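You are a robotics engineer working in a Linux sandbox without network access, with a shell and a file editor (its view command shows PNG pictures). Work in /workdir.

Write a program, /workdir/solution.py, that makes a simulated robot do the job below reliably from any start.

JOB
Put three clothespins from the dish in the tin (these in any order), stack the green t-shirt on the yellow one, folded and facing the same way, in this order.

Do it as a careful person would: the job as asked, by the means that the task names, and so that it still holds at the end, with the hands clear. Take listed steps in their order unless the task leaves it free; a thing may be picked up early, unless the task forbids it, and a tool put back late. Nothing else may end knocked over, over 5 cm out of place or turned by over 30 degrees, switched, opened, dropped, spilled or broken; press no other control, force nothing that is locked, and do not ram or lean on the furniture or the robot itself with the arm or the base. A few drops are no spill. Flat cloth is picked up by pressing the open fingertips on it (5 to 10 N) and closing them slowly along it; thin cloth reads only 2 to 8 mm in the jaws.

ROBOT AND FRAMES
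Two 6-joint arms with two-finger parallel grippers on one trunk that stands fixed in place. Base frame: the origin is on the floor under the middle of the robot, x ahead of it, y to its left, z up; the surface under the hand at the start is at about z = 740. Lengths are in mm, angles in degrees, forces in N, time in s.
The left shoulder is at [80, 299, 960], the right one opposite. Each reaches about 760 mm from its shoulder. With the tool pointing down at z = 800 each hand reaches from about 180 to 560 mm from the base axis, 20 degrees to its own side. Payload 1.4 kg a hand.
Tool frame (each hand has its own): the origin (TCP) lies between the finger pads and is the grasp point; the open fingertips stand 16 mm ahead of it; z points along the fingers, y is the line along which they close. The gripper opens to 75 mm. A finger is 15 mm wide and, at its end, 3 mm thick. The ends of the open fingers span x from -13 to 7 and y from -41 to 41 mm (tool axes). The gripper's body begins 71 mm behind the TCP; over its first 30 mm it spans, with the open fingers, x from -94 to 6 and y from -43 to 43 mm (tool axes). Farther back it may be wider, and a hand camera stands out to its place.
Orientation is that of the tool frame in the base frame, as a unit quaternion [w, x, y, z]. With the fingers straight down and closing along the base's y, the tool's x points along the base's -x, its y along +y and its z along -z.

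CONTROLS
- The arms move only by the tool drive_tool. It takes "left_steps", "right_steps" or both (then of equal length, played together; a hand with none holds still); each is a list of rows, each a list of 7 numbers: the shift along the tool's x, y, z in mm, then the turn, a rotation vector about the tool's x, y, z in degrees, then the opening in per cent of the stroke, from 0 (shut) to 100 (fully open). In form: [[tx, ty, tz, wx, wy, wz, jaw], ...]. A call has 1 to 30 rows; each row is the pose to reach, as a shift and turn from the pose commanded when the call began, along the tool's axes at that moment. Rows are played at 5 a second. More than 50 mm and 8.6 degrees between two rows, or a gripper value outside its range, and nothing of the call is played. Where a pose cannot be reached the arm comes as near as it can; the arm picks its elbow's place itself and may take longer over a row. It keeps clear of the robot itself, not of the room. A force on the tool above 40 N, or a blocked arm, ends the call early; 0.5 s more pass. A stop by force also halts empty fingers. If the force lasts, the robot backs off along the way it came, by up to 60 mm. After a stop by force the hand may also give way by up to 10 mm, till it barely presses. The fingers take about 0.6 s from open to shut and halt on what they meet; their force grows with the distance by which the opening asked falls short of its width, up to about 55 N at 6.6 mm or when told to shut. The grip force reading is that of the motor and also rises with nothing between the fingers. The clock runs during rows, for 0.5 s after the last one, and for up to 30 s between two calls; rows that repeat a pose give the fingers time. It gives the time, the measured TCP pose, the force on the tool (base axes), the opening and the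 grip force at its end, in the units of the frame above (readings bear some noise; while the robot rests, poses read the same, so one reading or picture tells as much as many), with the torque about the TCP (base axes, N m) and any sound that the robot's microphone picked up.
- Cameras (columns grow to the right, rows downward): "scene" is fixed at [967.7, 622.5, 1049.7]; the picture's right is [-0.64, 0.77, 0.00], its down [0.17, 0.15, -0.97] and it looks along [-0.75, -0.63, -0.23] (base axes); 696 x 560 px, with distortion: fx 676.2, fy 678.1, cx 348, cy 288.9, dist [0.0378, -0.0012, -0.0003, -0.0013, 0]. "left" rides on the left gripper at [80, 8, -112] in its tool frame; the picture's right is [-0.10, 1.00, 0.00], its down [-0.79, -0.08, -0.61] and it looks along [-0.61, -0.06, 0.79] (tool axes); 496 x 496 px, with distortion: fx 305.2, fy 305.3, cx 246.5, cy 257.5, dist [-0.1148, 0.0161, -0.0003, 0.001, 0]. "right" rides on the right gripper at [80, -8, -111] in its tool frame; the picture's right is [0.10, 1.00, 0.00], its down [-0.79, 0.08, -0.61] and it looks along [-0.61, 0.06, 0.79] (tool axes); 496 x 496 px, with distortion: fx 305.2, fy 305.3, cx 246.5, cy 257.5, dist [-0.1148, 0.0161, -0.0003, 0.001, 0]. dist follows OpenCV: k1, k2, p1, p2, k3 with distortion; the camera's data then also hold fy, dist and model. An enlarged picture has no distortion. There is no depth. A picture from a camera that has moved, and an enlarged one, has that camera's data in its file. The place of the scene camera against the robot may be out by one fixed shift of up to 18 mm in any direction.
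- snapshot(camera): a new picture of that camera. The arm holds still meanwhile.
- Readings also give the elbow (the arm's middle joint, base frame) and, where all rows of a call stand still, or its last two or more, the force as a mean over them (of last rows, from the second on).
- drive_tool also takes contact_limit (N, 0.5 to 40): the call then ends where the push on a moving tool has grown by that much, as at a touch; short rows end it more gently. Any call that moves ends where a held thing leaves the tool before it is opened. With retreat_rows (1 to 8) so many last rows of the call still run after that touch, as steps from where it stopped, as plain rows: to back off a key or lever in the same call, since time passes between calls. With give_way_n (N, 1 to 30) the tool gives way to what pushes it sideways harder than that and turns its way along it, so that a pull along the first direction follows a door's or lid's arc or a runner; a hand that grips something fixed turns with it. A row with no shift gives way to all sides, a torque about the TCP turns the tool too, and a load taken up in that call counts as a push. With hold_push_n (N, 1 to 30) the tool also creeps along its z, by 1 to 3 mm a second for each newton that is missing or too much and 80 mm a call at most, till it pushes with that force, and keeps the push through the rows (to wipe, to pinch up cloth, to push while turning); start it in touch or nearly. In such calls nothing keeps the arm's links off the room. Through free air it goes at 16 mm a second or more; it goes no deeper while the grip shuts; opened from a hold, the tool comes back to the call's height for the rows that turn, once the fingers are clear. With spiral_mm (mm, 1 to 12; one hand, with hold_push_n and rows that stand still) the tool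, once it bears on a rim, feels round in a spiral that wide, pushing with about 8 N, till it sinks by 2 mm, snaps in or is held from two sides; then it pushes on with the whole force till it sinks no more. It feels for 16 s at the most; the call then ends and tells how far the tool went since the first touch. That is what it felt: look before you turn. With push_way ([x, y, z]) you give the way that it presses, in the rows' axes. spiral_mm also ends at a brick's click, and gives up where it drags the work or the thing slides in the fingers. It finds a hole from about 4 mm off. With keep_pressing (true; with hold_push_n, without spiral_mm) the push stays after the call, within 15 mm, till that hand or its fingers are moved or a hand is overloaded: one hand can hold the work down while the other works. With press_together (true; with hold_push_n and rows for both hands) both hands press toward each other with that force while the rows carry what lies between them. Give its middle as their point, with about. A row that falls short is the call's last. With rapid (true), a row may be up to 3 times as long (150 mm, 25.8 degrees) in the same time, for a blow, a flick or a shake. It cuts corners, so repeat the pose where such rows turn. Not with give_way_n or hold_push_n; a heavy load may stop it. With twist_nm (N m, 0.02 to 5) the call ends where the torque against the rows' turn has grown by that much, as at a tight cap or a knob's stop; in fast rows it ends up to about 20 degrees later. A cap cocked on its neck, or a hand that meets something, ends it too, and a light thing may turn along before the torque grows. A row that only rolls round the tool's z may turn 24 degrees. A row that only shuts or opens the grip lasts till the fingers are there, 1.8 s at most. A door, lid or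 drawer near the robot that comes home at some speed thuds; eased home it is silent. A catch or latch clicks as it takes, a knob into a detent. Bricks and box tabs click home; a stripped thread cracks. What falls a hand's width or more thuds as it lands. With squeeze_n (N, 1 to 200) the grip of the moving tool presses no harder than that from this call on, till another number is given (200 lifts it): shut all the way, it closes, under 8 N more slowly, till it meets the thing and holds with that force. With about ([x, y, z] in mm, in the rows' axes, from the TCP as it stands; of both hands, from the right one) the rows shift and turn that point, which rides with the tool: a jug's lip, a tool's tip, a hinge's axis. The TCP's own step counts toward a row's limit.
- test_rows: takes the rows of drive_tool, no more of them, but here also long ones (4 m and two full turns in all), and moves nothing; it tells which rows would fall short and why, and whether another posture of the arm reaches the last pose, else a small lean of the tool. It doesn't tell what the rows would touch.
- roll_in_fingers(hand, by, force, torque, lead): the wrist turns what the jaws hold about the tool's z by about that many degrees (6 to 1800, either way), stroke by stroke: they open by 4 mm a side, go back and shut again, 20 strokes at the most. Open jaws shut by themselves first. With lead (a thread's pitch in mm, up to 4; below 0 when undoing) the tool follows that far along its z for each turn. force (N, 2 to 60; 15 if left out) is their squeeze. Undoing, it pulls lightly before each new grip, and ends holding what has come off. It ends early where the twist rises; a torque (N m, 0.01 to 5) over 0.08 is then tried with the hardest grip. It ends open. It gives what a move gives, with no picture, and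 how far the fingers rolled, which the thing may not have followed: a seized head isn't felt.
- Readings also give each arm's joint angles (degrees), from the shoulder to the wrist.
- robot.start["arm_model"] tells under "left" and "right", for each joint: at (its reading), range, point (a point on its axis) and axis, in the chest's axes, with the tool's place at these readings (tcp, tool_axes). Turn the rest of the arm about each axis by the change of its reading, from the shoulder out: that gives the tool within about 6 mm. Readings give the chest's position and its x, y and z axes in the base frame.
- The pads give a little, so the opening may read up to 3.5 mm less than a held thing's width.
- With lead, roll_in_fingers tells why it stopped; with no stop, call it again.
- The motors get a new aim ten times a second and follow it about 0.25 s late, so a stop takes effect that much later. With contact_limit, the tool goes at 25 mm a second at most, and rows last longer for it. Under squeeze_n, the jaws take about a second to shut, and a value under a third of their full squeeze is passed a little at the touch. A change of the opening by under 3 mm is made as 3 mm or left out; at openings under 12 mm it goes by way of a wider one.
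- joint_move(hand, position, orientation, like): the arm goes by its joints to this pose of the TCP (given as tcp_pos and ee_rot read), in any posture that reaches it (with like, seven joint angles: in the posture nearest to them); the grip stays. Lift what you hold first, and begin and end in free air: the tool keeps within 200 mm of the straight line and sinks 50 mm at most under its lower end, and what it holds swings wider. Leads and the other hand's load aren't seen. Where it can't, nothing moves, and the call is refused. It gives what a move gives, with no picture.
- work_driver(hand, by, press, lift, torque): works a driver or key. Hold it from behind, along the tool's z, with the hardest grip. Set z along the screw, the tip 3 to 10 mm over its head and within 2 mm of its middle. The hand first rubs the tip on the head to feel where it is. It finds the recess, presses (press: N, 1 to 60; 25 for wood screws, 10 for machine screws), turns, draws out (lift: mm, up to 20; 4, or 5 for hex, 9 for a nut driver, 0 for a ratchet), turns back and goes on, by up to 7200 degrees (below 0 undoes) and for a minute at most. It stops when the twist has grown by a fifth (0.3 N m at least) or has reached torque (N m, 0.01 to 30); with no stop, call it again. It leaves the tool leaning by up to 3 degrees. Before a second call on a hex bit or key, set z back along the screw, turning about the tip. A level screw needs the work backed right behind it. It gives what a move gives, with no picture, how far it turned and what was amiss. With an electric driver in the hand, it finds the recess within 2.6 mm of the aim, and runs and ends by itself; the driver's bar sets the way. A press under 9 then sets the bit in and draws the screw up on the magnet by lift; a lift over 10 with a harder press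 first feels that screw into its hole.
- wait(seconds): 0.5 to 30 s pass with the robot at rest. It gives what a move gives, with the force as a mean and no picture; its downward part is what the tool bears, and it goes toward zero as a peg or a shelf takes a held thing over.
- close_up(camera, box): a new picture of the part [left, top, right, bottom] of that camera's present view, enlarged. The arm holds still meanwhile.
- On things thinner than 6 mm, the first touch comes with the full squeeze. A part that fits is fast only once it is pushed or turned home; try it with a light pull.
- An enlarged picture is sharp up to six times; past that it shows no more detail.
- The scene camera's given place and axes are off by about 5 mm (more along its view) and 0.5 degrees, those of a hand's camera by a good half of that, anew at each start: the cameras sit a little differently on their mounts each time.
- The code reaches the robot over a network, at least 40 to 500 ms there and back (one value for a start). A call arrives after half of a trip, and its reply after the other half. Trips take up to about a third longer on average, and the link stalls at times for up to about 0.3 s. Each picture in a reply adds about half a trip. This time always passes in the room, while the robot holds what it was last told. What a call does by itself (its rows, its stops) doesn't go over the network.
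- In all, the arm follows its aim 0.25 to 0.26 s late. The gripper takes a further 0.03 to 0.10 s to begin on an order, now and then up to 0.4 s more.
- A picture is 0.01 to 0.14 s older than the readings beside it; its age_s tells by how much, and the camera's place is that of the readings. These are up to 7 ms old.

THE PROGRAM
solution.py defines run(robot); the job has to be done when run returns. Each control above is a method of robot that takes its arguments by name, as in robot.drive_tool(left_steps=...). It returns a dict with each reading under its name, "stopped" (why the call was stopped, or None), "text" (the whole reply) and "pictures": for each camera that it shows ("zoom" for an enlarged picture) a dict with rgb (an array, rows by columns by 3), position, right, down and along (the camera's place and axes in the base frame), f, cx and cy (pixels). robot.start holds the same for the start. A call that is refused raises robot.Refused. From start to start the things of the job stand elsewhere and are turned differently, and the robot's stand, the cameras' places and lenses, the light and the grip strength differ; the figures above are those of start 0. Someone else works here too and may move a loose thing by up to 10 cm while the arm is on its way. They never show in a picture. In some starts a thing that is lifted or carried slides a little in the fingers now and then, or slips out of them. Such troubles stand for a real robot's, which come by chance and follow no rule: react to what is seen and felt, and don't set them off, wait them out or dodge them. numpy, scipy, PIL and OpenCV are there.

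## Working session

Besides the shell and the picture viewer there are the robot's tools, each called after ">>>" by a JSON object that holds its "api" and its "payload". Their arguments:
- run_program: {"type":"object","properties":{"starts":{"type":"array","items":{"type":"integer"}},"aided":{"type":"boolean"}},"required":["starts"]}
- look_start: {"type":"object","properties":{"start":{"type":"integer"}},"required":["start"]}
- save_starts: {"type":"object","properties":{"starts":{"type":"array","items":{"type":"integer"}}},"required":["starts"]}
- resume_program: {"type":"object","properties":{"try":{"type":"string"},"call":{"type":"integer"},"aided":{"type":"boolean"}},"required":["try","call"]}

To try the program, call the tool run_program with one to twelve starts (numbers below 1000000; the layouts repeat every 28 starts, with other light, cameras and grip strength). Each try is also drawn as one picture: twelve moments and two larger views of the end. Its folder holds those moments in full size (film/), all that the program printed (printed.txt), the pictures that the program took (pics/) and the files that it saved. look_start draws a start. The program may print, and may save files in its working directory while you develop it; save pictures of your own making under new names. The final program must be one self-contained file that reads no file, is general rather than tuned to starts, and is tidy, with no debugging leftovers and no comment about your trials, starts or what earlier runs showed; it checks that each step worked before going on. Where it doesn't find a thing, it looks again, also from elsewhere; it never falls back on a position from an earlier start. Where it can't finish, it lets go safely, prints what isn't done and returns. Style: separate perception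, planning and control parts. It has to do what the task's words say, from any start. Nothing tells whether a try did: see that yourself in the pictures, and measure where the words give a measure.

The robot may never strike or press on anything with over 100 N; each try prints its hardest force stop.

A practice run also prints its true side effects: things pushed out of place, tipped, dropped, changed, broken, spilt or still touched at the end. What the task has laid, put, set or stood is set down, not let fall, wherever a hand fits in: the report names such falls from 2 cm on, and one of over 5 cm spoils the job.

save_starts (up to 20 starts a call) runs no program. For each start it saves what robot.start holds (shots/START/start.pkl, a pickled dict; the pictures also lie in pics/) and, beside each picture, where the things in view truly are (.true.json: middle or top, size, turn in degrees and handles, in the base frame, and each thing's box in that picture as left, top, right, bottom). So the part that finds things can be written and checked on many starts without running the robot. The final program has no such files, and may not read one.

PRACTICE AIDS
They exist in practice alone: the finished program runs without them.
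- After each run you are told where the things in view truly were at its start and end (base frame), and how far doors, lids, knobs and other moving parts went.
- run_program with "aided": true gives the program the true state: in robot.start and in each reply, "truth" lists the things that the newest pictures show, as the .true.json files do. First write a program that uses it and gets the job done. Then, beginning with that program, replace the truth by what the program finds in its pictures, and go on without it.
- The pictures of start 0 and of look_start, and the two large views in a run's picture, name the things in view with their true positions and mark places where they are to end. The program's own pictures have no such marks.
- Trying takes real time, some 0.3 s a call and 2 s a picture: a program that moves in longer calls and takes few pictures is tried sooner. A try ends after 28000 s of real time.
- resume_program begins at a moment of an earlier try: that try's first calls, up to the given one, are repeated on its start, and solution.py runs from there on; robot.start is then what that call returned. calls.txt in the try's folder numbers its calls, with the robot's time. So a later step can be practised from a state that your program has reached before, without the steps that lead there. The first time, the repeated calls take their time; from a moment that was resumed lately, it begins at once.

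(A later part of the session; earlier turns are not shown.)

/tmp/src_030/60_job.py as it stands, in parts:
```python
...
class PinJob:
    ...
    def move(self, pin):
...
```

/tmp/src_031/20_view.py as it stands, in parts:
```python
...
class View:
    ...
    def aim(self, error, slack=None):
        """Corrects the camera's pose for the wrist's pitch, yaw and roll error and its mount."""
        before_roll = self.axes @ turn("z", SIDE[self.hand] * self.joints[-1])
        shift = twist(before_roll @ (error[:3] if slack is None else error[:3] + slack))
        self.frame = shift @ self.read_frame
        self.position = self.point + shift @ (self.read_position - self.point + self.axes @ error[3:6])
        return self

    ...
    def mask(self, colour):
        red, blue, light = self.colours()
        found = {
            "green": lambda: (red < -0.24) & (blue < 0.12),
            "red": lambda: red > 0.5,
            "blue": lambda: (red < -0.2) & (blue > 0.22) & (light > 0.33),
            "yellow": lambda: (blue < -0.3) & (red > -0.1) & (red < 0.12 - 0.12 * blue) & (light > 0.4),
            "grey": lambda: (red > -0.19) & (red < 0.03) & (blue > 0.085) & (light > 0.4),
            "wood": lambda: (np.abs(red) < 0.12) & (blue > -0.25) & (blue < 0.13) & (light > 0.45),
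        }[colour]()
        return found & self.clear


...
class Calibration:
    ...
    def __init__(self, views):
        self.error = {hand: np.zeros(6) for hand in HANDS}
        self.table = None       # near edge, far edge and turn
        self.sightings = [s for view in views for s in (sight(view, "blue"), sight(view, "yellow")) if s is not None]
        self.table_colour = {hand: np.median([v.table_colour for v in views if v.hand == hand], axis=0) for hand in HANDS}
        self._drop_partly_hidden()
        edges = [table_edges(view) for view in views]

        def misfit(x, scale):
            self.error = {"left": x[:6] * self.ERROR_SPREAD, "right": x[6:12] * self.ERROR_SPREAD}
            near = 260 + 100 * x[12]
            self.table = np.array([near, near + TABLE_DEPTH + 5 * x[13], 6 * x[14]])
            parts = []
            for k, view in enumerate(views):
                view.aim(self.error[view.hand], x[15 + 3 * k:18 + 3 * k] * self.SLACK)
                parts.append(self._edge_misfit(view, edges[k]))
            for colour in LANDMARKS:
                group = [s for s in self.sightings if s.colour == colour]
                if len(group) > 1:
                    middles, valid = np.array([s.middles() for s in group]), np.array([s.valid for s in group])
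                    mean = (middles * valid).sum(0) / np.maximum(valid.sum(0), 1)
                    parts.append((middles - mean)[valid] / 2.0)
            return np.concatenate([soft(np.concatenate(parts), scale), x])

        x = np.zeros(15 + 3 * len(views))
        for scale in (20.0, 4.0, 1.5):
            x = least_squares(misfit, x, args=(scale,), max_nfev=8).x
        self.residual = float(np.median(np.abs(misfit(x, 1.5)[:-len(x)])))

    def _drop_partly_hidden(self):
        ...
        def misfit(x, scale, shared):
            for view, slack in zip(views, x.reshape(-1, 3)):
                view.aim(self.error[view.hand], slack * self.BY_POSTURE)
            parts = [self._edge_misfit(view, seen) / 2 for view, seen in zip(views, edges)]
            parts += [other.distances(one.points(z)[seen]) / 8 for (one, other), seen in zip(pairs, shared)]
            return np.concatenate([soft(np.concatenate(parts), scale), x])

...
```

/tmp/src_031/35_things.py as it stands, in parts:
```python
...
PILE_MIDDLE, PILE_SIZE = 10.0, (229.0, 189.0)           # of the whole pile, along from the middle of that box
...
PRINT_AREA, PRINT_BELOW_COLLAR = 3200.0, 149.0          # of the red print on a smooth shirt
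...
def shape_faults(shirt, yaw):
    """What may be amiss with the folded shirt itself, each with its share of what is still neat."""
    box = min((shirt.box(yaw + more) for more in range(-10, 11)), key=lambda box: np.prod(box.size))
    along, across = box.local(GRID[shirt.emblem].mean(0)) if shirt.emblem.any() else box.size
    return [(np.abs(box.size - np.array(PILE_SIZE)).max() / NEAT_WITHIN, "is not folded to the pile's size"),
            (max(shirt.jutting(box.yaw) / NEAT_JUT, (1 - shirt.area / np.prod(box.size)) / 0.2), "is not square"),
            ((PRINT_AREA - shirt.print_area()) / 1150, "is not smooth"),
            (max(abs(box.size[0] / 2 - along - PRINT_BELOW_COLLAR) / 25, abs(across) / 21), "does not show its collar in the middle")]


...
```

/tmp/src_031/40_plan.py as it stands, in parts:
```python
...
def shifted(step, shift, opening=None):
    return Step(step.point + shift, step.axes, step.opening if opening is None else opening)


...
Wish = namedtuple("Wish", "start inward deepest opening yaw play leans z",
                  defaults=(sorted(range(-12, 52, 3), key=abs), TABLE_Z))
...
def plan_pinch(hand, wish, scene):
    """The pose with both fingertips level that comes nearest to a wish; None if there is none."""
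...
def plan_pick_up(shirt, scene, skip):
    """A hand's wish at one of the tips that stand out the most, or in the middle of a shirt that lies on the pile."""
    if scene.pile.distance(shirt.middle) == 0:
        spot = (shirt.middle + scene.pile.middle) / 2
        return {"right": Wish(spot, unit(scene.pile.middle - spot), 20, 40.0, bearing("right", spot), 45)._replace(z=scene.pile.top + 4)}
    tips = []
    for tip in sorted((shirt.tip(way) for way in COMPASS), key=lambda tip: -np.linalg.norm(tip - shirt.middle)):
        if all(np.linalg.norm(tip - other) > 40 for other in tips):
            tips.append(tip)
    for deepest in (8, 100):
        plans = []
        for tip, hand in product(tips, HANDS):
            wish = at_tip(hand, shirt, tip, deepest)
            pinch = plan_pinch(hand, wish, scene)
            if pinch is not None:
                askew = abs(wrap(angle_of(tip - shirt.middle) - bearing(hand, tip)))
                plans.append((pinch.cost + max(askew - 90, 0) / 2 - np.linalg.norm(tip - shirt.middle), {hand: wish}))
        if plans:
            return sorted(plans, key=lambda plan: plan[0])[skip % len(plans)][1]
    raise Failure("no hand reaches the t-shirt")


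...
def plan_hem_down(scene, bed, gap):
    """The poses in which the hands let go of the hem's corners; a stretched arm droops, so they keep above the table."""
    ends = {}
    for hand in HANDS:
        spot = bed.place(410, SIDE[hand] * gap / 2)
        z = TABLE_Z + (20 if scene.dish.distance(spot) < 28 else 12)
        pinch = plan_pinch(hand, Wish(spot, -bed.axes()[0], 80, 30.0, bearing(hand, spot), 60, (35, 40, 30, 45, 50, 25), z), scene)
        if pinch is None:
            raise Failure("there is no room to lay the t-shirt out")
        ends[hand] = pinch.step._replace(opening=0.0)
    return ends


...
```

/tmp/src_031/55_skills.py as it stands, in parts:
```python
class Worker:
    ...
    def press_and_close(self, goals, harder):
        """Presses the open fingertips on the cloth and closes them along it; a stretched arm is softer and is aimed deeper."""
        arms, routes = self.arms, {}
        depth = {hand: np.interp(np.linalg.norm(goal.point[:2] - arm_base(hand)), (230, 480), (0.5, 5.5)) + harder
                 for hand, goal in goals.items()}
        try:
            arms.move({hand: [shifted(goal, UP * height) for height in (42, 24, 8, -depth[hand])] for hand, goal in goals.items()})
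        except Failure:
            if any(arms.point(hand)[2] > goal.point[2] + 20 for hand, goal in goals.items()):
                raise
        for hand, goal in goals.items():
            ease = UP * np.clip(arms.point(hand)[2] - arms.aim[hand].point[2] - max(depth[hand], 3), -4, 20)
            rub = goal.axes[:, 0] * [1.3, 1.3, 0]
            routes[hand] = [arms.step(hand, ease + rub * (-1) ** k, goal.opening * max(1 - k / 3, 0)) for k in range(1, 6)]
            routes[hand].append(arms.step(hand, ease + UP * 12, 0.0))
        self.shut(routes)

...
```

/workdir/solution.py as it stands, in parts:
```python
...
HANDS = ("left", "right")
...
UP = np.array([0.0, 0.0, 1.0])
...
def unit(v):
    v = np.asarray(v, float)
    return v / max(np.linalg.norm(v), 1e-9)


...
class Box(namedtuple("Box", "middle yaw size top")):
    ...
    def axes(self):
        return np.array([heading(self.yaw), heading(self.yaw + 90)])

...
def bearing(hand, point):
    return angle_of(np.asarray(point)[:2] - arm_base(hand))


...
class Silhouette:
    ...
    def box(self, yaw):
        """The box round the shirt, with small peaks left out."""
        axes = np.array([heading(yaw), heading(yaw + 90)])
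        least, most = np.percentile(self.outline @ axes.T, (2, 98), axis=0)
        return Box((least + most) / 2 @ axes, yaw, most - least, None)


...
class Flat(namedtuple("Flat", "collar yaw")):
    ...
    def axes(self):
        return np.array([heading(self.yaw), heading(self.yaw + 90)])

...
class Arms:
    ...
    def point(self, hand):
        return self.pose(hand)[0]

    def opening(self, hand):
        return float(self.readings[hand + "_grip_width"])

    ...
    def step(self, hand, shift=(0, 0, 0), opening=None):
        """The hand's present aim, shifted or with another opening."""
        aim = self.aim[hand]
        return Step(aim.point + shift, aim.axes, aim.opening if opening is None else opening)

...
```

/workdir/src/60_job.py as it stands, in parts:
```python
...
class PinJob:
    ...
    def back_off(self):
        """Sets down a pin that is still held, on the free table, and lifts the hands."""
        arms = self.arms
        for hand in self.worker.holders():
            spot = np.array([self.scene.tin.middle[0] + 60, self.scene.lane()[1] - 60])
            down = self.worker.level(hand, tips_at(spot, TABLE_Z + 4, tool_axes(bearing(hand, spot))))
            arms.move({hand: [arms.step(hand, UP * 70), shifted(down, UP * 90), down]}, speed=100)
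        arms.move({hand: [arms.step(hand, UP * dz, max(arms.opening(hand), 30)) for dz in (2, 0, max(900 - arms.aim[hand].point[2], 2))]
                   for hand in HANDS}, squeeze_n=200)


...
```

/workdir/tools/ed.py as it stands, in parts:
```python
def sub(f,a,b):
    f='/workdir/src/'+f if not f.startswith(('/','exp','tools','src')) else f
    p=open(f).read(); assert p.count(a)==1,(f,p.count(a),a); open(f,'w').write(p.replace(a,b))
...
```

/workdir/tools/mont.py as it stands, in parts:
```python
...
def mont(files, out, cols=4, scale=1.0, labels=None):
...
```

```bash
cd /workdir && cat > /tmp/e.py <<'EOF'
exec(open('tools/ed.py').read())
sub('src/20_view.py','''            x = least_squares(misfit, x, args=(scale,), max_nfev=8).x
        self.residual = float(np.median(np.abs(misfit(x, 1.5)[:-len(x)])))
''','''            x = least_squares(misfit, x, args=(scale,), max_nfev=8).x
        misfit(x, scale)    # leaves the errors, the table and the views as the best fit has them
''')
sub('src/20_view.py','''            "grey": lambda: (red > -0.19) & (red < 0.03) & (blue > 0.085) & (light > 0.4),
''','')
sub('src/35_things.py','''    return [(np.abs(box.size - np.array(PILE_SIZE))''','''    collar_off = max(abs(box.size[0] / 2 - along - PRINT_BELOW_COLLAR) / 25, abs(across) / 21)
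    return [(np.abs(box.size - np.array(PILE_SIZE))''')
sub('src/35_things.py','''(max(abs(box.size[0] / 2 - along - PRINT_BELOW_COLLAR) / 25, abs(across) / 21), "does''','''(collar_off, "does''')
sub('src/40_plan.py','''        return {"right": Wish(spot, unit(scene.pile.middle - spot), 20, 40.0, bearing("right", spot), 45)._replace(z=scene.pile.top + 4)}''',
'''        inward = unit(scene.pile.middle - spot)
        return {"right": Wish(spot, inward, 20, 40.0, bearing("right", spot), 45, z=scene.pile.top + 4)}''')
sub('src/40_plan.py','''        pinch = plan_pinch(hand, Wish(spot, -bed.axes()[0], 80, 30.0, bearing(hand, spot), 60, (35, 40, 30, 45, 50, 25), z), scene)
''','''        wish = Wish(spot, -bed.axes()[0], 80, 30.0, bearing(hand, spot), 60, (35, 40, 30, 45, 50, 25), z)
        pinch = plan_pinch(hand, wish, scene)
''')
sub('src/55_skills.py','''            arms.move({hand: [shifted(goal, UP * height) for height in (42, 24, 8, -depth[hand])] for hand, goal in goals.items()})''',
'''            arms.move({hand: [shifted(goal, UP * height) for height in (42, 24, 8, -depth[hand])]
                       for hand, goal in goals.items()})''')
sub('src/60_job.py','''        arms.move({hand: [arms.step(hand, UP * dz, max(arms.opening(hand), 30)) for dz in (2, 0, max(900 - arms.aim[hand].point[2], 2))]
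                   for hand in HANDS}, squeeze_n=200)''','''        arms.move({hand: [arms.step(hand, UP * dz, max(arms.opening(hand), 30))
                          for dz in (2, 0, max(900 - arms.aim[hand].point[2], 2))] for hand in HANDS}, squeeze_n=200)''')
EOF
python3 /tmp/e.py && grep -n "grey\|residual\b" src/[0-9]*.py; timeout 500 python3 tools/dry.py 0 1 2>&1 | grep -E "^start|Error|Traceback"; rm -rf /tmp/src_033; cp -r src /tmp/src_033; tools/mk.sh; tail -22 solution.py
```

```text
start 0 pins 98 all 556 [None, 'corner', 'sleeves', 'diagonal', 'corner', 'diagonal', 'sleeves', 'hem']
start 1 pins 103 all 542 [None, 'corner', 'sleeves', 'diagonal', 'corner', 'corner', 'sleeves', 'hem']
            self.scene.pile = self.scene.pile._replace(middle=shirt.middle + offset)
            share, fault = max(shape_faults(shirt, self.scene.pile.yaw))
        return f"the green t-shirt {fault}" if share > limit else None


def run(robot):
    worker = Worker(robot)
    try:
        worker.survey()
    except worker.troubles as trouble:
        print(f"Nothing is done: {trouble}.")
        return
    for job in (PinJob, ShirtJob):
        try:
            job(worker).do()
        except worker.troubles as trouble:
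            print(f"Not done: {trouble}.")
            worker.recover()
    try:
        worker.make_room([])
    except worker.troubles as trouble:
        print(f"The hands are not clear: {trouble}.")
```

>>> {"api": "run_program", "payload": {"starts": [73,77,78,79,80,81,82,83,85,87,88,92]}}

```text
start 73: the program ran to its end; ended at 947 s after 605 calls; force stops 0; side effects: none; picture: runs/033_start73/film.png
truly, at the start (base frame, mm): clothespin middle [515.0, 261.0, 752.0], turned -112.0 degrees; wash tin top [387.0, 285.0, 744.0], turned -89.0 degrees; clothespin middle [563.0, 242.0, 752.0], turned -112.0 degrees; clothespin middle [612.0, 222.0, 752.0], turned -112.0 degrees; green t-shirt middle [487.0, -29.0, 772.0], its own corners (two of the hem, then the upper outer ends) [[566.0, -25.0, 741.0], [494.0, -34.0, 741.0], [438.0, 69.0, 741.0], [542.0, -106.0, 741.0]], the middle of its top edge [403.0, -7.0, 745.0], 21% lying open; tin middle [387.0, 285.0, 762.0], turned -89.0 degrees; dish middle [563.0, 242.0, 744.0], turned -112.0 degrees
truly, at the end (base frame, mm): clothespin middle [383.0, 317.0, 752.0], turned -180.0 degrees; clothespin middle [388.0, 288.0, 752.0], turned 3.0 degrees; green t-shirt middle [433.0, -392.0, 798.0], its own corners (two of the hem, then the upper outer ends) [[509.0, -356.0, 783.0], [494.0, -457.0, 790.0], [494.0, -456.0, 807.0], [502.0, -400.0, 794.0]], the middle of its top edge [548.0, -387.0, 775.0], 30% lying open; folded yellow t-shirt middle [428.0, -390.0, 771.0], turned -90.0 degrees; tin middle [387.0, 285.0, 762.0], turned -89.0 degrees; folded blue t-shirt middle [429.0, -391.0, 750.0], turned -91.0 degrees; dish middle [572.0, 244.0, 744.0], turned -109.0 degrees
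Folding again: the green t-shirt is not square.

start 77: the program ran to its end; ended at 1154 s after 661 calls; force stops 0; side effects: none; picture: runs/033_start77/film.png
truly, at the start (base frame, mm): clothespin middle [560.0, 303.0, 752.0], turned -67.0 degrees; wash tin top [383.0, 300.0, 744.0], turned -91.0 degrees; clothespin middle [608.0, 324.0, 752.0], turned -67.0 degrees; clothespin middle [513.0, 283.0, 752.0], turned -67.0 degrees; green t-shirt middle [490.0, -33.0, 775.0], its own corners (two of the hem, then the upper outer ends) [[483.0, -77.0, 741.0], [463.0, -27.0, 742.0], [481.0, 82.0, 741.0], [548.0, -73.0, 741.0]], the middle of its top edge [491.0, -4.0, 796.0], 18% lying open; tin middle [383.0, 300.0, 762.0], turned -91.0 degrees; dish middle [560.0, 303.0, 744.0], turned -67.0 degrees
truly, at the end (base frame, mm): clothespin middle [383.0, 327.0, 752.0], turned 179.0 degrees; clothespin middle [383.0, 298.0, 752.0], turned 178.0 degrees; green t-shirt middle [426.0, -377.0, 795.0], its own corners (two of the hem, then the upper outer ends) [[485.0, -342.0, 791.0], [476.0, -431.0, 789.0], [500.0, -426.0, 783.0], [508.0, -345.0, 783.0]], the middle of its top edge [556.0, -387.0, 775.0], 31% lying open; folded yellow t-shirt middle [437.0, -380.0, 771.0], turned -92.0 degrees; tin middle [383.0, 300.0, 762.0], turned -91.0 degrees; folded blue t-shirt middle [436.0, -380.0, 750.0], turned -92.0 degrees; dish middle [568.0, 306.0, 744.0], turned -67.0 degrees
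Trying again: the t-shirt slipped out of a hand.
Folding again: the green t-shirt is not folded to the pile's size.

start 78: the program ran to its end; ended at 779 s after 479 calls; force stops 0; side effects: none; picture: runs/033_start78/film.png
truly, at the start (base frame, mm): clothespin middle [504.0, 271.0, 752.0], turned -88.0 degrees; wash tin top [374.0, 305.0, 744.0], turned -91.0 degrees; clothespin middle [556.0, 273.0, 752.0], turned -88.0 degrees; clothespin middle [608.0, 276.0, 752.0], turned -88.0 degrees; green t-shirt middle [487.0, -29.0, 772.0], its own corners (two of the hem, then the upper outer ends) [[566.0, -25.0, 741.0], [494.0, -34.0, 741.0], [438.0, 69.0, 741.0], [542.0, -106.0, 741.0]], the middle of its top edge [403.0, -7.0, 745.0], 21% lying open; tin middle [374.0, 305.0, 762.0], turned -91.0 degrees; dish middle [556.0, 273.0, 744.0], turned -88.0 degrees
truly, at the end (base frame, mm): clothespin middle [373.0, 338.0, 752.0], turned 0.0 degrees; green t-shirt middle [427.0, -401.0, 799.0], its own corners (two of the hem, then the upper outer ends) [[502.0, -370.0, 798.0], [508.0, -465.0, 790.0], [486.0, -432.0, 797.0], [496.0, -349.0, 815.0]], the middle of its top edge [526.0, -407.0, 783.0], 26% lying open; folded yellow t-shirt middle [432.0, -403.0, 771.0], turned -86.0 degrees; tin middle [374.0, 305.0, 762.0], turned -91.0 degrees; folded blue t-shirt middle [434.0, -400.0, 750.0], turned -87.0 degrees; dish middle [570.0, 275.0, 744.0], turned -88.0 degrees
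Folding again: the green t-shirt is not folded to the pile's size.

start 79: the program ran to its end; ended at 544 s after 294 calls; force stops 0; side effects: none; picture: runs/033_start79/film.png
truly, at the start (base frame, mm): clothespin middle [465.0, 382.0, 752.0], turned -91.0 degrees; wash tin top [323.0, 449.0, 744.0], turned -93.0 degrees; clothespin middle [517.0, 381.0, 752.0], turned -91.0 degrees; clothespin middle [569.0, 380.0, 752.0], turned -91.0 degrees; green t-shirt middle [440.0, 143.0, 775.0], its own corners (two of the hem, then the upper outer ends) [[447.0, 187.0, 741.0], [467.0, 137.0, 742.0], [450.0, 27.0, 741.0], [382.0, 182.0, 741.0]], the middle of its top edge [439.0, 113.0, 797.0], 18% lying open; tin middle [323.0, 449.0, 762.0], turned -93.0 degrees; folded yellow t-shirt middle [400.0, -287.0, 771.0], turned -90.0 degrees; folded blue t-shirt middle [398.0, -285.0, 750.0], turned -93.0 degrees
truly, at the end (base frame, mm): clothespin middle [317.0, 423.0, 752.0], turned 175.0 degrees; wash tin top [323.0, 449.0, 744.0], turned -93.0 degrees; clothespin middle [322.0, 478.0, 752.0], turned 177.0 degrees; clothespin middle [319.0, 449.0, 752.0], turned 176.0 degrees; green t-shirt middle [394.0, -281.0, 796.0], its own corners (two of the hem, then the upper outer ends) [[459.0, -221.0, 794.0], [470.0, -323.0, 788.0], [465.0, -329.0, 792.0], [433.0, -261.0, 787.0]], the middle of its top edge [510.0, -274.0, 783.0], 28% lying open; tin middle [323.0, 449.0, 762.0], turned -93.0 degrees; folded yellow t-shirt middle [398.0, -286.0, 771.0], turned -89.0 degrees; folded blue t-shirt middle [397.0, -283.0, 750.0], turned -92.0 degrees; dish middle [540.0, 382.0, 744.0], turned -90.0 degrees
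Trying again: the hand holds no clothespin.

start 80: the program ran to its end; ended at 464 s after 286 calls; force stops 0; side effects: none; picture: runs/033_start80/film.png
truly, at the start (base frame, mm): clothespin middle [560.0, 231.0, 752.0], turned -101.0 degrees; wash tin top [380.0, 248.0, 744.0], turned -88.0 degrees; clothespin middle [611.0, 222.0, 752.0], turned -101.0 degrees; clothespin middle [509.0, 241.0, 752.0], turned -101.0 degrees; green t-shirt middle [493.0, -61.0, 772.0], its own corners (two of the hem, then the upper outer ends) [[414.0, -65.0, 741.0], [486.0, -56.0, 741.0], [542.0, -159.0, 741.0], [438.0, 16.0, 741.0]], the middle of its top edge [577.0, -83.0, 745.0], 20% lying open; tin middle [380.0, 248.0, 762.0], turned -88.0 degrees; dish middle [560.0, 231.0, 744.0], turned -101.0 degrees; folded yellow t-shirt middle [449.0, -410.0, 771.0], turned -92.0 degrees; folded blue t-shirt middle [447.0, -409.0, 750.0], turned -94.0 degrees
truly, at the end (base frame, mm): clothespin middle [382.0, 275.0, 752.0], turned -177.0 degrees; clothespin middle [382.0, 222.0, 752.0], turned -179.0 degrees; clothespin middle [385.0, 248.0, 752.0], turned -177.0 degrees; green t-shirt middle [439.0, -407.0, 796.0], its own corners (two of the hem, then the upper outer ends) [[503.0, -371.0, 787.0], [497.0, -465.0, 787.0], [507.0, -444.0, 791.0], [514.0, -423.0, 802.0]], the middle of its top edge [560.0, -417.0, 773.0], 29% lying open; folded yellow t-shirt middle [441.0, -415.0, 771.0], turned -91.0 degrees; folded blue t-shirt middle [441.0, -415.0, 750.0], turned -92.0 degrees; tin middle [380.0, 248.0, 762.0], turned -88.0 degrees; dish middle [572.0, 227.0, 744.0], turned -101.0 degrees

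start 81: the program ran to its end; ended at 475 s after 307 calls; force stops 0; side effects: none; picture: runs/033_start81/film.png
truly, at the start (base frame, mm): clothespin middle [597.0, 246.0, 752.0], turned -97.0 degrees; wash tin top [384.0, 299.0, 744.0], turned -90.0 degrees; clothespin middle [545.0, 252.0, 752.0], turned -97.0 degrees; clothespin middle [493.0, 258.0, 752.0], turned -97.0 degrees; green t-shirt middle [487.0, -29.0, 772.0], its own corners (two of the hem, then the upper outer ends) [[566.0, -25.0, 741.0], [494.0, -34.0, 741.0], [438.0, 69.0, 741.0], [542.0, -106.0, 741.0]], the middle of its top edge [403.0, -7.0, 745.0], 21% lying open; tin middle [384.0, 299.0, 762.0], turned -90.0 degrees; dish middle [545.0, 252.0, 744.0], turned -97.0 degrees
truly, at the end (base frame, mm): clothespin middle [378.0, 326.0, 752.0], turned 178.0 degrees; clothespin middle [385.0, 297.0, 752.0], turned -179.0 degrees; green t-shirt middle [417.0, -335.0, 796.0], its own corners (two of the hem, then the upper outer ends) [[464.0, -293.0, 786.0], [491.0, -366.0, 787.0], [501.0, -366.0, 791.0], [483.0, -291.0, 783.0]], the middle of its top edge [546.0, -335.0, 779.0], 29% lying open; folded yellow t-shirt middle [428.0, -338.0, 771.0], turned -87.0 degrees; tin middle [384.0, 299.0, 762.0], turned -90.0 degrees; folded blue t-shirt middle [429.0, -336.0, 750.0], turned -88.0 degrees; dish middle [543.0, 252.0, 744.0], turned -96.0 degrees

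start 82: the program ran to its end; ended at 2908 s after 1395 calls; force stops 0; side effects: none; picture: runs/033_start82/film.png
truly, at the start (base frame, mm): clothespin middle [619.0, 155.0, 752.0], turned -86.0 degrees; wash tin top [367.0, 168.0, 744.0], turned -93.0 degrees; clothespin middle [515.0, 147.0, 752.0], turned -86.0 degrees; clothespin middle [567.0, 151.0, 752.0], turned -86.0 degrees; green t-shirt middle [490.0, -133.0, 775.0], its own corners (two of the hem, then the upper outer ends) [[483.0, -177.0, 741.0], [463.0, -127.0, 742.0], [480.0, -18.0, 741.0], [548.0, -173.0, 741.0]], the middle of its top edge [491.0, -104.0, 796.0], 18% lying open; tin middle [367.0, 168.0, 762.0], turned -93.0 degrees; dish middle [567.0, 151.0, 744.0], turned -86.0 degrees
truly, at the end (base frame, mm): clothespin middle [367.0, 194.0, 752.0], turned 177.0 degrees; green t-shirt middle [457.0, -470.0, 796.0], its own corners (two of the hem, then the upper outer ends) [[508.0, -433.0, 789.0], [524.0, -520.0, 797.0], [535.0, -483.0, 786.0], [526.0, -445.0, 796.0]], the middle of its top edge [585.0, -458.0, 783.0], 28% lying open; folded yellow t-shirt middle [480.0, -458.0, 771.0], turned -86.0 degrees; folded blue t-shirt middle [479.0, -459.0, 750.0], turned -86.0 degrees; tin middle [367.0, 168.0, 762.0], turned -93.0 degrees; dish middle [568.0, 152.0, 744.0], turned -86.0 degrees
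Trying again: the hand holds no clothespin.
Folding again: the green t-shirt is not square.
Folding again: the green t-shirt is not square.
Folding again: the green t-shirt is not square.
Folding again: the green t-shirt is not square.

start 83: the program ran to its end; ended at 906 s after 484 calls; force stops 0; side effects: none; picture: runs/033_start83/film.png
truly, at the start (base frame, mm): clothespin middle [564.0, 241.0, 752.0], turned -93.0 degrees; wash tin top [377.0, 235.0, 744.0], turned -79.0 degrees; clothespin middle [616.0, 238.0, 752.0], turned -93.0 degrees; clothespin middle [512.0, 244.0, 752.0], turned -93.0 degrees; green t-shirt middle [487.0, -29.0, 772.0], its own corners (two of the hem, then the upper outer ends) [[566.0, -25.0, 741.0], [494.0, -34.0, 741.0], [438.0, 69.0, 741.0], [542.0, -106.0, 741.0]], the middle of its top edge [403.0, -7.0, 745.0], 21% lying open; tin middle [377.0, 235.0, 762.0], turned -79.0 degrees; dish middle [564.0, 241.0, 744.0], turned -93.0 degrees; folded yellow t-shirt middle [449.0, -362.0, 771.0], turned -104.0 degrees; folded blue t-shirt middle [448.0, -360.0, 750.0], turned -107.0 degrees
truly, at the end (base frame, mm): clothespin middle [369.0, 264.0, 752.0], turned 10.0 degrees; wash tin top [377.0, 236.0, 744.0], turned -80.0 degrees; clothespin middle [380.0, 208.0, 752.0], turned 10.0 degrees; clothespin middle [383.0, 237.0, 752.0], turned -169.0 degrees; green t-shirt middle [429.0, -356.0, 799.0], its own corners (two of the hem, then the upper outer ends) [[481.0, -342.0, 787.0], [477.0, -412.0, 786.0], [487.0, -411.0, 791.0], [495.0, -371.0, 790.0]], the middle of its top edge [556.0, -389.0, 783.0], 29% lying open; folded yellow t-shirt middle [450.0, -360.0, 771.0], turned -105.0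 degrees; folded blue t-shirt middle [448.0, -363.0, 750.0], turned -105.0 degrees; tin middle [377.0, 236.0, 762.0], turned -80.0 degrees; dish middle [564.0, 241.0, 744.0], turned -93.0 degrees

start 85: the program ran to its end; ended at 1621 s after 941 calls; force stops 0; side effects: none; picture: runs/033_start85/film.png
truly, at the start (base frame, mm): clothespin middle [611.0, 227.0, 752.0], turned -111.0 degrees; wash tin top [368.0, 233.0, 744.0], turned -76.0 degrees; clothespin middle [563.0, 246.0, 752.0], turned -111.0 degrees; clothespin middle [515.0, 264.0, 752.0], turned -111.0 degrees; green t-shirt middle [487.0, -29.0, 772.0], its own corners (two of the hem, then the upper outer ends) [[566.0, -25.0, 741.0], [494.0, -34.0, 741.0], [438.0, 69.0, 741.0], [542.0, -106.0, 741.0]], the middle of its top edge [403.0, -7.0, 745.0], 21% lying open; tin middle [368.0, 233.0, 762.0], turned -76.0 degrees; dish middle [563.0, 246.0, 744.0], turned -111.0 degrees; folded yellow t-shirt middle [429.0, -352.0, 771.0], turned -85.0 degrees; folded blue t-shirt middle [430.0, -346.0, 750.0], turned -88.0 degrees
truly, at the end (base frame, mm): clothespin middle [363.0, 258.0, 752.0], turned -166.0 degrees; clothespin middle [370.0, 230.0, 752.0], turned 15.0 degrees; green t-shirt middle [426.0, -348.0, 795.0], its own corners (two of the hem, then the upper outer ends) [[492.0, -279.0, 788.0], [489.0, -396.0, 786.0], [493.0, -393.0, 788.0], [483.0, -319.0, 796.0]], the middle of its top edge [545.0, -370.0, 781.0], 29% lying open; folded yellow t-shirt middle [429.0, -352.0, 771.0], turned -85.0 degrees; tin middle [368.0, 233.0, 762.0], turned -76.0 degrees; folded blue t-shirt middle [430.0, -346.0, 750.0], turned -88.0 degrees; dish middle [571.0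, 243.0, 744.0], turned -110.0 degrees
Trying again: the t-shirt's sides are not folded in.
Trying again: the t-shirt's lowest corner was not caught.
Trying again: a move was stopped: left hand out of reach, approached as far as the arm can.
Could not set down: a move was stopped: left hand out of reach, approached as far as the arm can.
Could not set down: a move was stopped: left hand out of reach, approached as far as the arm can.
The left hand is not clear: a move was stopped: stopped in row 3 (left hand): the arm was blocked (arm near the other arm); the commanded pose is now the measured one.
Trying again: a move was stopped: right hand out of reach, approached as far as the arm can.

start 87: the program ran to its end; ended at 570 s after 323 calls; force stops 0; side effects: none; picture: runs/033_start87/film.png
truly, at the start (base frame, mm): clothespin middle [616.0, 262.0, 752.0], turned -79.0 degrees; wash tin top [367.0, 273.0, 744.0], turned -93.0 degrees; clothespin middle [565.0, 252.0, 752.0], turned -79.0 degrees; clothespin middle [514.0, 243.0, 752.0], turned -79.0 degrees; green t-shirt middle [490.0, -33.0, 775.0], its own corners (two of the hem, then the upper outer ends) [[483.0, -77.0, 741.0], [463.0, -27.0, 742.0], [481.0, 82.0, 741.0], [548.0, -73.0, 741.0]], the middle of its top edge [491.0, -4.0, 796.0], 18% lying open; tin middle [367.0, 273.0, 762.0], turned -93.0 degrees; dish middle [565.0, 252.0, 744.0], turned -79.0 degrees
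truly, at the end (base frame, mm): clothespin middle [370.0, 300.0, 752.0], turned -5.0 degrees; clothespin middle [370.0, 273.0, 752.0], turned 177.0 degrees; green t-shirt middle [427.0, -380.0, 798.0], its own corners (two of the hem, then the upper outer ends) [[479.0, -352.0, 783.0], [497.0, -408.0, 791.0], [472.0, -414.0, 798.0], [497.0, -402.0, 804.0]], the middle of its top edge [551.0, -391.0, 790.0], 28% lying open; folded yellow t-shirt middle [446.0, -383.0, 771.0], turned -88.0 degrees; tin middle [367.0, 273.0, 762.0], turned -93.0 degrees; folded blue t-shirt middle [446.0, -383.0, 750.0], turned -90.0 degrees; dish middle [570.0, 254.0, 744.0], turned -80.0 degrees

start 88: the program ran to its end; ended at 554 s after 332 calls; force stops 0; side effects: none; picture: runs/033_start88/film.png
truly, at the start (base frame, mm): clothespin middle [522.0, 283.0, 752.0], turned -120.0 degrees; wash tin top [384.0, 256.0, 744.0], turned -96.0 degrees; clothespin middle [567.0, 257.0, 752.0], turned -120.0 degrees; clothespin middle [612.0, 231.0, 752.0], turned -120.0 degrees; green t-shirt middle [490.0, -83.0, 775.0], its own corners (two of the hem, then the upper outer ends) [[483.0, -127.0, 741.0], [463.0, -77.0, 742.0], [481.0, 32.0, 741.0], [548.0, -123.0, 741.0]], the middle of its top edge [491.0, -54.0, 796.0], 18% lying open; tin middle [384.0, 256.0, 762.0], turned -96.0 degrees; dish middle [567.0, 257.0, 744.0], turned -120.0 degrees
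truly, at the end (base frame, mm): clothespin middle [381.0, 231.0, 752.0], turned 174.0 degrees; clothespin middle [389.0, 285.0, 752.0], turned -7.0 degrees; clothespin middle [386.0, 259.0, 752.0], turned -6.0 degrees; green t-shirt middle [427.0, -449.0, 800.0], its own corners (two of the hem, then the upper outer ends) [[506.0, -431.0, 784.0], [472.0, -497.0, 786.0], [482.0, -429.0, 799.0], [515.0, -437.0, 796.0]], the middle of its top edge [538.0, -484.0, 783.0], 26% lying open; folded yellow t-shirt middle [435.0, -444.0, 771.0], turned -87.0 degrees; folded blue t-shirt middle [436.0, -444.0, 750.0], turned -89.0 degrees; tin middle [384.0, 256.0, 762.0], turned -96.0 degrees; dish middle [575.0, 253.0, 744.0], turned -120.0 degrees

start 92: the program ran to its end; ended at 1851 s after 1162 calls; force stops 1, the hardest at 45 N; side effects: none; picture: runs/033_start92/film.png
truly, at the start (base frame, mm): clothespin middle [605.0, 312.0, 752.0], turned -89.0 degrees; wash tin top [372.0, 250.0, 744.0], turned -69.0 degrees; clothespin middle [501.0, 311.0, 752.0], turned -89.0 degrees; clothespin middle [553.0, 312.0, 752.0], turned -89.0 degrees; green t-shirt middle [487.0, -29.0, 772.0], its own corners (two of the hem, then the upper outer ends) [[566.0, -25.0, 741.0], [494.0, -34.0, 741.0], [438.0, 69.0, 741.0], [542.0, -106.0, 741.0]], the middle of its top edge [403.0, -7.0, 745.0], 21% lying open; tin middle [372.0, 250.0, 762.0], turned -69.0 degrees; dish middle [553.0, 312.0, 744.0], turned -89.0 degrees
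truly, at the end (base frame, mm): clothespin middle [368.0, 284.0, 752.0], turned -155.0 degrees; green t-shirt middle [426.0, -395.0, 795.0], its own corners (two of the hem, then the upper outer ends) [[492.0, -332.0, 795.0], [504.0, -455.0, 791.0], [501.0, -434.0, 789.0], [491.0, -394.0, 800.0]], the middle of its top edge [543.0, -378.0, 780.0], 30% lying open; folded yellow t-shirt middle [430.0, -404.0, 771.0], turned -83.0 degrees; tin middle [380.0, 262.0, 762.0], turned -66.0 degrees; folded blue t-shirt middle [432.0, -397.0, 750.0], turned -84.0 degrees; dish middle [560.0, 310.0, 744.0], turned -89.0 degrees
A side may lie open: a move was stopped: stopped in row 4 (left hand): the force on the tool passed its limit at 45 N (the readings are from after the stop); the commanded pose is now the measured one.
Folding again: the green t-shirt does not lie on the pile's edges.
Folding again: the green t-shirt does not lie on the pile's edges.
Folding again: the green t-shirt is not folded to the pile's size.
```

```bash
cd /workdir; ls runs/033_start82 runs/033_start82/film; ls runs/033_start82/pics | tail -10; tail -12 runs/033_start82/calls.txt | cut -c1-200; cat runs/033_start82/pics/$(ls runs/033_start82/pics | grep json | sort -n | tail -1) | head -c 900
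```

```text
runs/033_start82:
calls.txt
film
film.png
pics
printed.txt
solution.py

runs/033_start82/film:
00_0s.png
01_66s.png
02_157s.png
03_256s.png
04_404s.png
05_780s.png
06_961s.png
07_1322s.png
08_1632s.png
09_2008s.png
10_2741s.png
11_2908s.png
992_right.json
992_right.png
994_right.json
994_right.png
996_left.json
996_left.png
997_right.json
997_right.png
999_left.json
999_left.png
1384 2883.7 s drive_tool
1385 2888.9 s drive_tool
1386 2890.9 s drive_tool
1387 2894.6 s drive_tool
1388 2895.2 s snapshot
1389 2897.8 s drive_tool
1390 2898.3 s snapshot
1391 2900.9 s drive_tool
1392 2901.4 s snapshot
1393 2904.1 s drive_tool
1394 2904.5 s snapshot
1395 2908.1 s drive_tool
{"position": [395.5, -572.6, 1072.6], "right": [-0.5838, 0.7892, -0.1907], "down": [0.5137, 0.541, 0.666], "along": [0.6287, 0.2908, -0.7212], "f": 305.2, "cx": 246.5, "cy": 257.5, "fy": 305.3, "dist": [-0.1148, 0.0161, -0.0003, 0.001, 0], "model": "radial", "age_s": 0.032}
```

View /workdir/runs/033_start82/film.png

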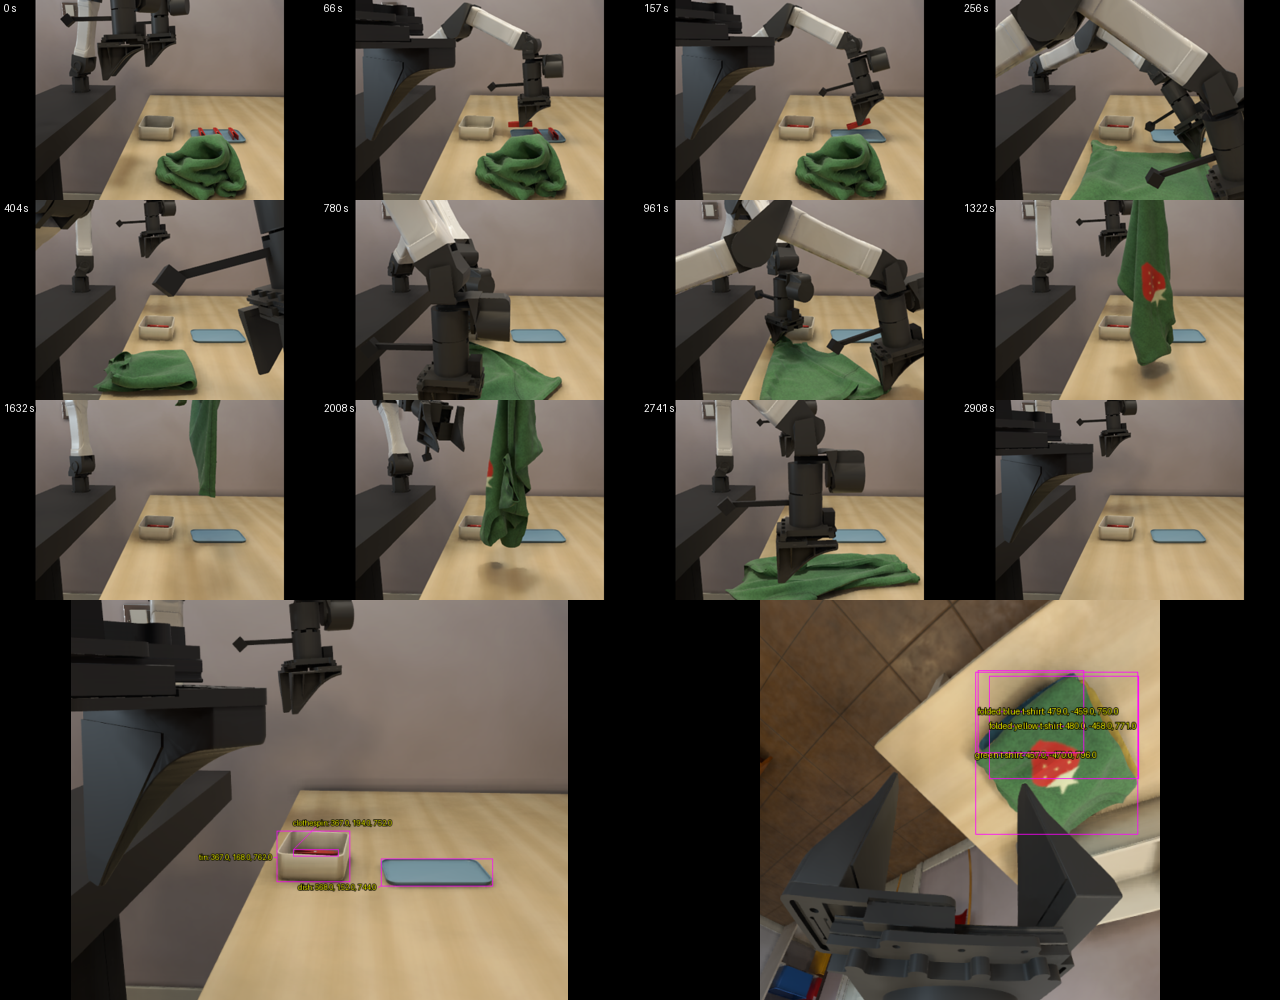

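```bash
cd /workdir && cat > tools/ends.py <<'EOF'
"""ends.py out RUN...: the last views of the stack (clean runs)"""
import sys,glob,cv2,re,json,os,numpy as np; sys.path.insert(0,'/workdir/tools'); from mont import mont
ims=[];L=[]
for R in sys.argv[2:]:
    F=sorted(glob.glob(R+'/pics/*_right.png'),key=lambda f:int(os.path.basename(f).split('_')[0]))[-4:]
    for f in F:
        im=cv2.imread(f); r,g,b=[im[...,k].astype(float)+4 for k in (2,1,0)]
        m=(g>1.12*r)&(g>1.15*b); m=cv2.morphologyEx(m.astype(np.uint8),cv2.MORPH_OPEN,np.ones((7,7)))
        ys,xs=np.nonzero(m); cx,cy=(xs.min()+xs.max())//2,(ys.min()+ys.max())//2; h=int(max(np.ptp(xs),np.ptp(ys))*.62)
        im=cv2.copyMakeBorder(im,300,300,300,300,cv2.BORDER_CONSTANT)[cy+300-h:cy+300+h,cx+300-h:cx+300+h]
        ims.append(cv2.resize(im[::-1,::-1],(400,400),interpolation=cv2.INTER_CUBIC)); L.append(R.split('start')[1])
mont(ims,sys.argv[1],4,1.0,L)
EOF
python3 tools/ends.py v/e1.png runs/033_start{73,77,78,79}; python3 tools/ends.py v/e2.png runs/033_start{80,81,82,83}; python3 tools/ends.py v/e3.png runs/033_start{85,87,88,92}
```

```text
(no output)
```

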